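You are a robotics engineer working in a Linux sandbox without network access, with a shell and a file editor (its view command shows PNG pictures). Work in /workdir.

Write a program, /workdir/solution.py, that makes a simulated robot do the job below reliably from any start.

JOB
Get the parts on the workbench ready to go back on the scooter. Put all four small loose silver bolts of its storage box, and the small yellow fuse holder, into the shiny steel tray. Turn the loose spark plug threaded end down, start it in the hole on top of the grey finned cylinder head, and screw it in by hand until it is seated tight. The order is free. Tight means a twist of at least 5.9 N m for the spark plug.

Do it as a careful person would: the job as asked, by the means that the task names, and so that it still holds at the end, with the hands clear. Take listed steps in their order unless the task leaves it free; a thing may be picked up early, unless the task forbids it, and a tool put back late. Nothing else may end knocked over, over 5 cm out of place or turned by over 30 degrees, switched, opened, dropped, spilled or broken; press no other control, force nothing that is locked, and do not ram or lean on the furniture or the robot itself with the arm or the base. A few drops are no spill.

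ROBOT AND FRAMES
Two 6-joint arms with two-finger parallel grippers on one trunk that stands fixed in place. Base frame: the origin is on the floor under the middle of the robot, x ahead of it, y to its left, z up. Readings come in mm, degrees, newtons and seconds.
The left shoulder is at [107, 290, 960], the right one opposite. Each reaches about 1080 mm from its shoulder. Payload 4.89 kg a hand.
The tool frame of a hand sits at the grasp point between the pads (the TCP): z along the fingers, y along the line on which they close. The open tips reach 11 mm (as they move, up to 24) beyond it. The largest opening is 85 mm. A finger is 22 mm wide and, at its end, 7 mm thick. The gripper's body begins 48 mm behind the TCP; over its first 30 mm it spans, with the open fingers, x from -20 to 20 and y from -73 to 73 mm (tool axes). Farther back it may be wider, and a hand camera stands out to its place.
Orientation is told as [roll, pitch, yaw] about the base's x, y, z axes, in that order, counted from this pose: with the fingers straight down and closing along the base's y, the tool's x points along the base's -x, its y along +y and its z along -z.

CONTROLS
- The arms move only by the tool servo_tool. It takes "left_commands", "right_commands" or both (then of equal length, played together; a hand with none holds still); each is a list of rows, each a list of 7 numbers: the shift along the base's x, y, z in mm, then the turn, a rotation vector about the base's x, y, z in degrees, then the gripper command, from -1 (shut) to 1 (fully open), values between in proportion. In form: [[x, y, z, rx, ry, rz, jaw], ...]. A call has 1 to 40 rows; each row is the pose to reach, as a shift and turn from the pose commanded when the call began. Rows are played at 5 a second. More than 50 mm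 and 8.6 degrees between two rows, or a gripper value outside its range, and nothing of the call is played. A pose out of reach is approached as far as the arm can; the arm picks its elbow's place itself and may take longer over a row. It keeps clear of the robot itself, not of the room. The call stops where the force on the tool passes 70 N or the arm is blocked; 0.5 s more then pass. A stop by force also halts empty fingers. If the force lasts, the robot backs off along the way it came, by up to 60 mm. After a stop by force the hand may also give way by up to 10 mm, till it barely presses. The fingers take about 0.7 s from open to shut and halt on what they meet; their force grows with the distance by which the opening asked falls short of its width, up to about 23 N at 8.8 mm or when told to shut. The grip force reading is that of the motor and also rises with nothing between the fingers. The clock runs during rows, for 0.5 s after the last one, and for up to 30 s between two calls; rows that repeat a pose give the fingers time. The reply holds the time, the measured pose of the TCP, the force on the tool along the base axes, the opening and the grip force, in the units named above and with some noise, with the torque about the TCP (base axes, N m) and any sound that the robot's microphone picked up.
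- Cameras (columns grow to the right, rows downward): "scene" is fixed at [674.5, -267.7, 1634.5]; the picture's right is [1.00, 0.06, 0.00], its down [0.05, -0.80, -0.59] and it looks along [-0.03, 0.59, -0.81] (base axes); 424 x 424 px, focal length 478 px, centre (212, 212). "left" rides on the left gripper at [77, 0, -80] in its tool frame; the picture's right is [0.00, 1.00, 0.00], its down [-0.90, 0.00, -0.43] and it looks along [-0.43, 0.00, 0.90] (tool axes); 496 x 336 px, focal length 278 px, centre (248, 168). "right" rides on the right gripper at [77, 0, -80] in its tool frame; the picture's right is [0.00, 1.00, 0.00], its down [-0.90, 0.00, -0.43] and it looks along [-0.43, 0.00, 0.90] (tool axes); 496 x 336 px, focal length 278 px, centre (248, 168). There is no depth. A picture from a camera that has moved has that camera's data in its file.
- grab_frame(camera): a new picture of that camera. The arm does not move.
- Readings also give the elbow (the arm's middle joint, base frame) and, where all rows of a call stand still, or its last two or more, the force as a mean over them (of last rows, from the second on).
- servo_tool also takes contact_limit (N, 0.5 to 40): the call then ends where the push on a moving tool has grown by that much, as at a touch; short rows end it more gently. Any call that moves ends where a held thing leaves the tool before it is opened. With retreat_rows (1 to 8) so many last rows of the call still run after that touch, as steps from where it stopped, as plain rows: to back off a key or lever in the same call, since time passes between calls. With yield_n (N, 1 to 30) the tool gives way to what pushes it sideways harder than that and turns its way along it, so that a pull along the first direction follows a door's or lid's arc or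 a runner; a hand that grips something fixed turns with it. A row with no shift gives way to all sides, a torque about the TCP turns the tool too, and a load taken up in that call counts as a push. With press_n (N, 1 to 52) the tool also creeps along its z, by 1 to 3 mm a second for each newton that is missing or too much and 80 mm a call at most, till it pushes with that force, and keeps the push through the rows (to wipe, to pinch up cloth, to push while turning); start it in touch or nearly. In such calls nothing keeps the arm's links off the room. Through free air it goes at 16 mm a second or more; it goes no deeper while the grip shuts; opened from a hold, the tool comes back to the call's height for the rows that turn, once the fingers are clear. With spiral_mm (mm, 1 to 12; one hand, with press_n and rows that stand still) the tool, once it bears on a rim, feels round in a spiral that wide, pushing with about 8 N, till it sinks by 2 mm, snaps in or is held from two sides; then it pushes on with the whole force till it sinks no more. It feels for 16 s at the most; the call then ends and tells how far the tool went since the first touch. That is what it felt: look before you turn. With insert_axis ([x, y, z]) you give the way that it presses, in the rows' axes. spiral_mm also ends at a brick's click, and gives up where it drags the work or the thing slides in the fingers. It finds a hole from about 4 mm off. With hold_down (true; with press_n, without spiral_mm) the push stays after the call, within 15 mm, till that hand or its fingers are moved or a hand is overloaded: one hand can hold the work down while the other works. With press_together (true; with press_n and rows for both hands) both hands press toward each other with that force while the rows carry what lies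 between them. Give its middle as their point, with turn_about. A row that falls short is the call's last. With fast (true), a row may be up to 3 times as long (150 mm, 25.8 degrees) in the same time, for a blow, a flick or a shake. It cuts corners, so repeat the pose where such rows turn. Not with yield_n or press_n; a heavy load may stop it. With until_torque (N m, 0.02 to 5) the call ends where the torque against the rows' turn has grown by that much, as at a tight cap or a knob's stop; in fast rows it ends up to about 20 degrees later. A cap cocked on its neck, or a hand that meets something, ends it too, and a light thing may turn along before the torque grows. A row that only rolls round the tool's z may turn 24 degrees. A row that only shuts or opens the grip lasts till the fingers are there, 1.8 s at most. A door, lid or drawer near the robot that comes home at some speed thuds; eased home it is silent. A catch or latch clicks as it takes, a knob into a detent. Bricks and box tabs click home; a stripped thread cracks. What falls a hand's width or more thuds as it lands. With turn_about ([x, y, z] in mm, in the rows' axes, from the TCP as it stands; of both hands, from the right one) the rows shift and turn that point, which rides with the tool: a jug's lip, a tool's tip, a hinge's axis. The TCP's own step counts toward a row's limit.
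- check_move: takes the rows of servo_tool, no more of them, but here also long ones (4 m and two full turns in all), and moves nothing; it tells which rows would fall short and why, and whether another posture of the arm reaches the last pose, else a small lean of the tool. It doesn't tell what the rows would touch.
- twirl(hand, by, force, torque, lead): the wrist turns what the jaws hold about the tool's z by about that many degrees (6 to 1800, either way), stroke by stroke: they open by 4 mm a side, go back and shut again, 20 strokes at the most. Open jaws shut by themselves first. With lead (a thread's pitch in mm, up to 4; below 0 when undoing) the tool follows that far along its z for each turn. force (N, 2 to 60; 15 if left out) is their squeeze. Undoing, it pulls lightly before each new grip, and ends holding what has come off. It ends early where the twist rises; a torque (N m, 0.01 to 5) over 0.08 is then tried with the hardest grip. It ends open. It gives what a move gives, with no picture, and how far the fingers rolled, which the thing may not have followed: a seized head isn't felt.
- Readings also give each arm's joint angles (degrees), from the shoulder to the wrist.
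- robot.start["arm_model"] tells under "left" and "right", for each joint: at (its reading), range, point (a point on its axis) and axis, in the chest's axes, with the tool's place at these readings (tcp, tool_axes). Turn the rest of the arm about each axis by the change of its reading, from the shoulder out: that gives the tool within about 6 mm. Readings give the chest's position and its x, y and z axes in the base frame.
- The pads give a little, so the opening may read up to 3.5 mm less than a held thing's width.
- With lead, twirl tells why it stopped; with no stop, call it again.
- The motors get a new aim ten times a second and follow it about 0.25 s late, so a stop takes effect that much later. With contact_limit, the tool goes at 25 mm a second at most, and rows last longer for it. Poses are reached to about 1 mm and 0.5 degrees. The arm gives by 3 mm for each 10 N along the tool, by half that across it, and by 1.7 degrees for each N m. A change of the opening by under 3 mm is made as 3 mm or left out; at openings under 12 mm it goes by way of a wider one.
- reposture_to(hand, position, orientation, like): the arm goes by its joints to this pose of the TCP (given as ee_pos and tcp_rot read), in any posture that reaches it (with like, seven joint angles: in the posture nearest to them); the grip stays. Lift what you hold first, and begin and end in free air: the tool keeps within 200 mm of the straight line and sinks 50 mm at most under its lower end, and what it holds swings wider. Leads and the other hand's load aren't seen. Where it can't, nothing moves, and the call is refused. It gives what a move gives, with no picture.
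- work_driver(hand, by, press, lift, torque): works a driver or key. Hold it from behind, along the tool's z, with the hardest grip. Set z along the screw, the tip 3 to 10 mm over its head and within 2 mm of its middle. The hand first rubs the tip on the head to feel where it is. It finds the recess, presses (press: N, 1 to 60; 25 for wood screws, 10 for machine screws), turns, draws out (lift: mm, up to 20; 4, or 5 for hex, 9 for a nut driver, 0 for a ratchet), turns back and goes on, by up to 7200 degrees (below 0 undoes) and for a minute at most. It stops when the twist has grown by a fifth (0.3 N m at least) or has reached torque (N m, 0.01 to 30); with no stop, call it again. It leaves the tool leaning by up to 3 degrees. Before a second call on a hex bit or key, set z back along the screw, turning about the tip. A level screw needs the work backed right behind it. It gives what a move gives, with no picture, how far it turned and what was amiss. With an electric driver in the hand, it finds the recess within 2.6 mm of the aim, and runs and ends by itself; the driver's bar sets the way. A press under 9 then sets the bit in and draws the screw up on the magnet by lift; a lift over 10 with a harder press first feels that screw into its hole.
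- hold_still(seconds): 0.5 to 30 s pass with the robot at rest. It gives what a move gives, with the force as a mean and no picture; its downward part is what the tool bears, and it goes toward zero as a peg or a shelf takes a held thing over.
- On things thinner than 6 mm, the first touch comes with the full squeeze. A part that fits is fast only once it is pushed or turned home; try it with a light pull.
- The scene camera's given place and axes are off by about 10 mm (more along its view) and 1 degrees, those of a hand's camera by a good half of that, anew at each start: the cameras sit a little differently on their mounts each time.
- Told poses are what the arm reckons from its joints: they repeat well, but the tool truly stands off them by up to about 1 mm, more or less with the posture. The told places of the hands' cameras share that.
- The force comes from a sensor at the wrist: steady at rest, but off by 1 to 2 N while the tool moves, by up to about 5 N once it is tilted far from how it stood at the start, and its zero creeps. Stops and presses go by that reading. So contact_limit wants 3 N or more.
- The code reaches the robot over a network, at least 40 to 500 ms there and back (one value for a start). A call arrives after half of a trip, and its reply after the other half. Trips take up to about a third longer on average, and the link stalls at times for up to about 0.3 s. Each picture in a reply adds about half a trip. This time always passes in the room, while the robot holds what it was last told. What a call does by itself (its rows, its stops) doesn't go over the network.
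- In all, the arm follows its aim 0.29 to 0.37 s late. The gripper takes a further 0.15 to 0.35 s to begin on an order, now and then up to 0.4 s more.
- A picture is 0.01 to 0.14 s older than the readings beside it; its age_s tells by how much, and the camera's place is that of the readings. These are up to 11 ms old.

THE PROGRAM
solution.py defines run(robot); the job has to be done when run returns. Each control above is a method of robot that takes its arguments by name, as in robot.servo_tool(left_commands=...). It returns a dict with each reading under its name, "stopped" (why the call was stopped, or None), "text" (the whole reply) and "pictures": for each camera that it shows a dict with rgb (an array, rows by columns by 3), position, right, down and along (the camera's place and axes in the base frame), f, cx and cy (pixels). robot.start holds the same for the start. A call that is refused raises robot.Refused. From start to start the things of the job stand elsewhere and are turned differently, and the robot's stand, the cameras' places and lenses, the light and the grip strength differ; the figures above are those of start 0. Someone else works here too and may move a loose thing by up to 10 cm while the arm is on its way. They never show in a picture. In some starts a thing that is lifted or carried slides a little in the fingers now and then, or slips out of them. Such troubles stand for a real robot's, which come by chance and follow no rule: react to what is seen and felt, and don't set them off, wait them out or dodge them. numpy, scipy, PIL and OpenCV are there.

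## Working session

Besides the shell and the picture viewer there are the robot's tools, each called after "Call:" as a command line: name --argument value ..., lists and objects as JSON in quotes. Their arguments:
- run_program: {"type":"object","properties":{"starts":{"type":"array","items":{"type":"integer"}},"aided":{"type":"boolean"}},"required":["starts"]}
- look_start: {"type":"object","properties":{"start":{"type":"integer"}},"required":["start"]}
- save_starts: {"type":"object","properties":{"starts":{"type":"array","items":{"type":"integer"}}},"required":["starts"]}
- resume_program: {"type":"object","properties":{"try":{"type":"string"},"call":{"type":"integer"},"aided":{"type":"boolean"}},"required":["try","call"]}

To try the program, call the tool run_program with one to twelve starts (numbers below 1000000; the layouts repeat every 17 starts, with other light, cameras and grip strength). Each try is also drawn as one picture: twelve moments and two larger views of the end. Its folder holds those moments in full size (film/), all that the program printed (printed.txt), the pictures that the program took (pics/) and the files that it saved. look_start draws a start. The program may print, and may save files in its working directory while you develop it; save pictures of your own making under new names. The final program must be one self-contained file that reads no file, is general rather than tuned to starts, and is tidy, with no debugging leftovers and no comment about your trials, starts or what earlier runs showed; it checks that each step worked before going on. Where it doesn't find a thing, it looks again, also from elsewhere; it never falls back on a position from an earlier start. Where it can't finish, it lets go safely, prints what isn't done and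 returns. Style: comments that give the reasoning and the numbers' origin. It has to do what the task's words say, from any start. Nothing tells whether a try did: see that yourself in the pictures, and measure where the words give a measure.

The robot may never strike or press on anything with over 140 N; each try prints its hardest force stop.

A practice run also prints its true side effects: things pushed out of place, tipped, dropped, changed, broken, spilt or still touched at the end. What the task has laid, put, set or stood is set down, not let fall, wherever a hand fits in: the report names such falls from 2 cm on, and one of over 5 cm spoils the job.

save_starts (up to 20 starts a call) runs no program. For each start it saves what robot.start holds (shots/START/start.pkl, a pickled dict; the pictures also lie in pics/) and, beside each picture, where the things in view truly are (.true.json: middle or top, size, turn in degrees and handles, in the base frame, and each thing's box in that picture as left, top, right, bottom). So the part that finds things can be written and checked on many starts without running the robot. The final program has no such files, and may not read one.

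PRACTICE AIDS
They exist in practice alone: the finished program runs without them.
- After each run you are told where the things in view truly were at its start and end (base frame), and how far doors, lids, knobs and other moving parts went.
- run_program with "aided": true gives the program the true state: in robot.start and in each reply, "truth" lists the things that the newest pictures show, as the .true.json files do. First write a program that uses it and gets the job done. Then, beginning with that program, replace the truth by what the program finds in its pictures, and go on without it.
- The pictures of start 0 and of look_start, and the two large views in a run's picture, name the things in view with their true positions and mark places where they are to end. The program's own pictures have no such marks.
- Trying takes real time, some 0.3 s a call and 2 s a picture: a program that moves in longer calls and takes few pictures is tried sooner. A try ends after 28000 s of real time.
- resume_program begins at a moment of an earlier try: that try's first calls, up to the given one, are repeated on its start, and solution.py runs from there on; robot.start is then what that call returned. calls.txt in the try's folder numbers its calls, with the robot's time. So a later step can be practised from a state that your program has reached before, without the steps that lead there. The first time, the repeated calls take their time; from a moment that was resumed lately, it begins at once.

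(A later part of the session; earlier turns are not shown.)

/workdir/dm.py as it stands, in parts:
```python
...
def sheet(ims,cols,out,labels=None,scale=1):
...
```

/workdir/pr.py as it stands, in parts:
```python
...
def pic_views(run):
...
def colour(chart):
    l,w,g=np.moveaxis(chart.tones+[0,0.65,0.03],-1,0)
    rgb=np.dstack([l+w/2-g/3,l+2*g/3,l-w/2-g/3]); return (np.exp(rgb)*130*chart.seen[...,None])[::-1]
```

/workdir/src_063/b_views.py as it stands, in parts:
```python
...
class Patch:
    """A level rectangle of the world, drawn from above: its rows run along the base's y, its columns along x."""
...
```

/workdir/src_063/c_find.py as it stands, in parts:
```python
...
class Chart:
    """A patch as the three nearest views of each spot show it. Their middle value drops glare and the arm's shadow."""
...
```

```bash
cd /workdir; cat > t_627.py <<'E'
from pr import *
V,S,b,m=pic_views('065_start627')
print([(s[0].call,s[-1].call) for s in S])
p=Patch([800,400,b+10],(260,300),1.2)
sheet([colour(Chart(s,p)) for s in S],len(S),'v/a.png',[f'survey from picture {s[0].call}' for s in S],scale=1.2)
E
python t_627.py
```

```text
[(7, 85), (400, 466)]
```

View /workdir/v/a.png

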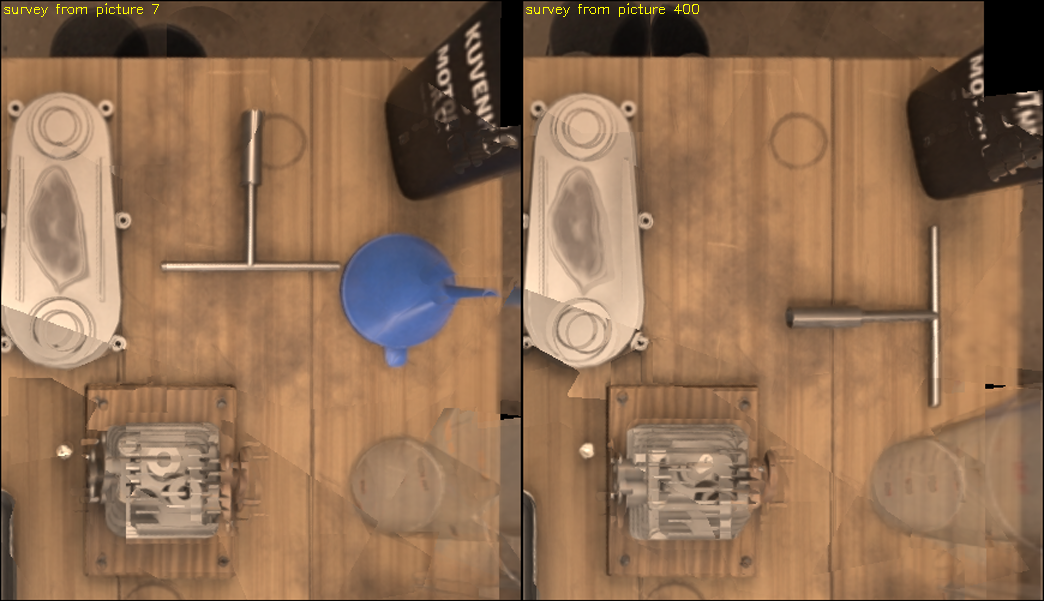

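View /workdir/runs/065_start627/film.png

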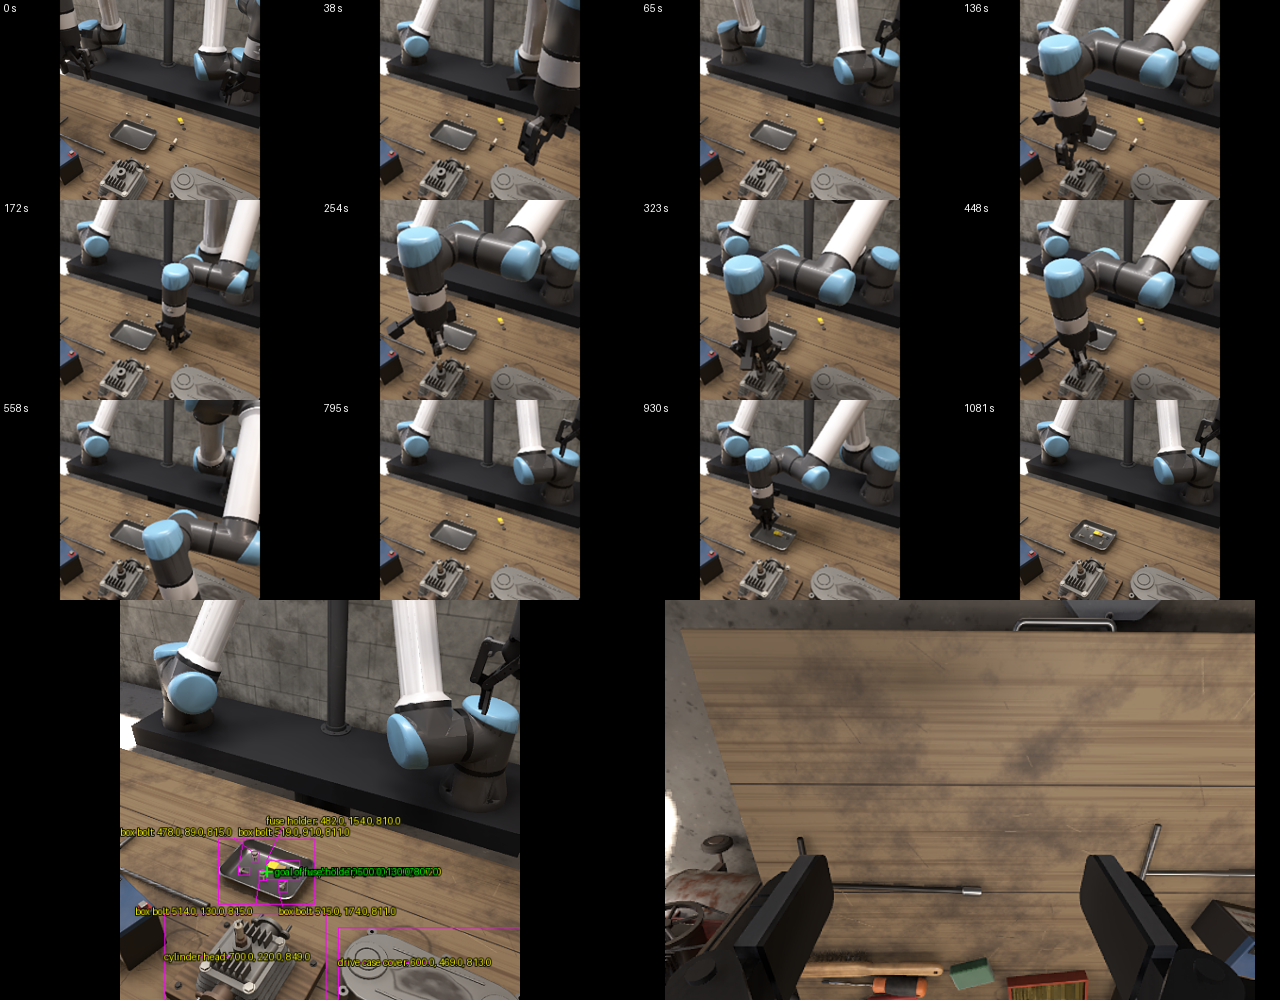

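```bash
cd /workdir && cmp solution.py runs/065_start628/solution.py && cmp solution.py runs/064_start612/solution.py && echo "same as tested" && python tidy.py && tail -16 solution.py
```

```text
same as tested
1781 lines; longest 130
unused ['_', '__init__', 'dull', 'gaudy', 'run']
undefined []
[]
    return []


def run(robot):
    work, undone = Workplace(robot), []
    # The plug comes first: should it slip out over the tray, it knocks no parts out of that.
    for aim, step in (("fitting the plug", fit_plug), ("filling the tray", tidy_up),
                      ("checking the other things", check_bystanders), ("clearing the hands", stand_clear)):
        try:
            if work.room is None:
                work.survey()
            undone += step(work)
        except Trouble as trouble:
            undone.append(f"{aim}, as {trouble}")
            work.let_go()
    print("Not done: " + "; ".join(undone) if undone else "The job is done.")
```

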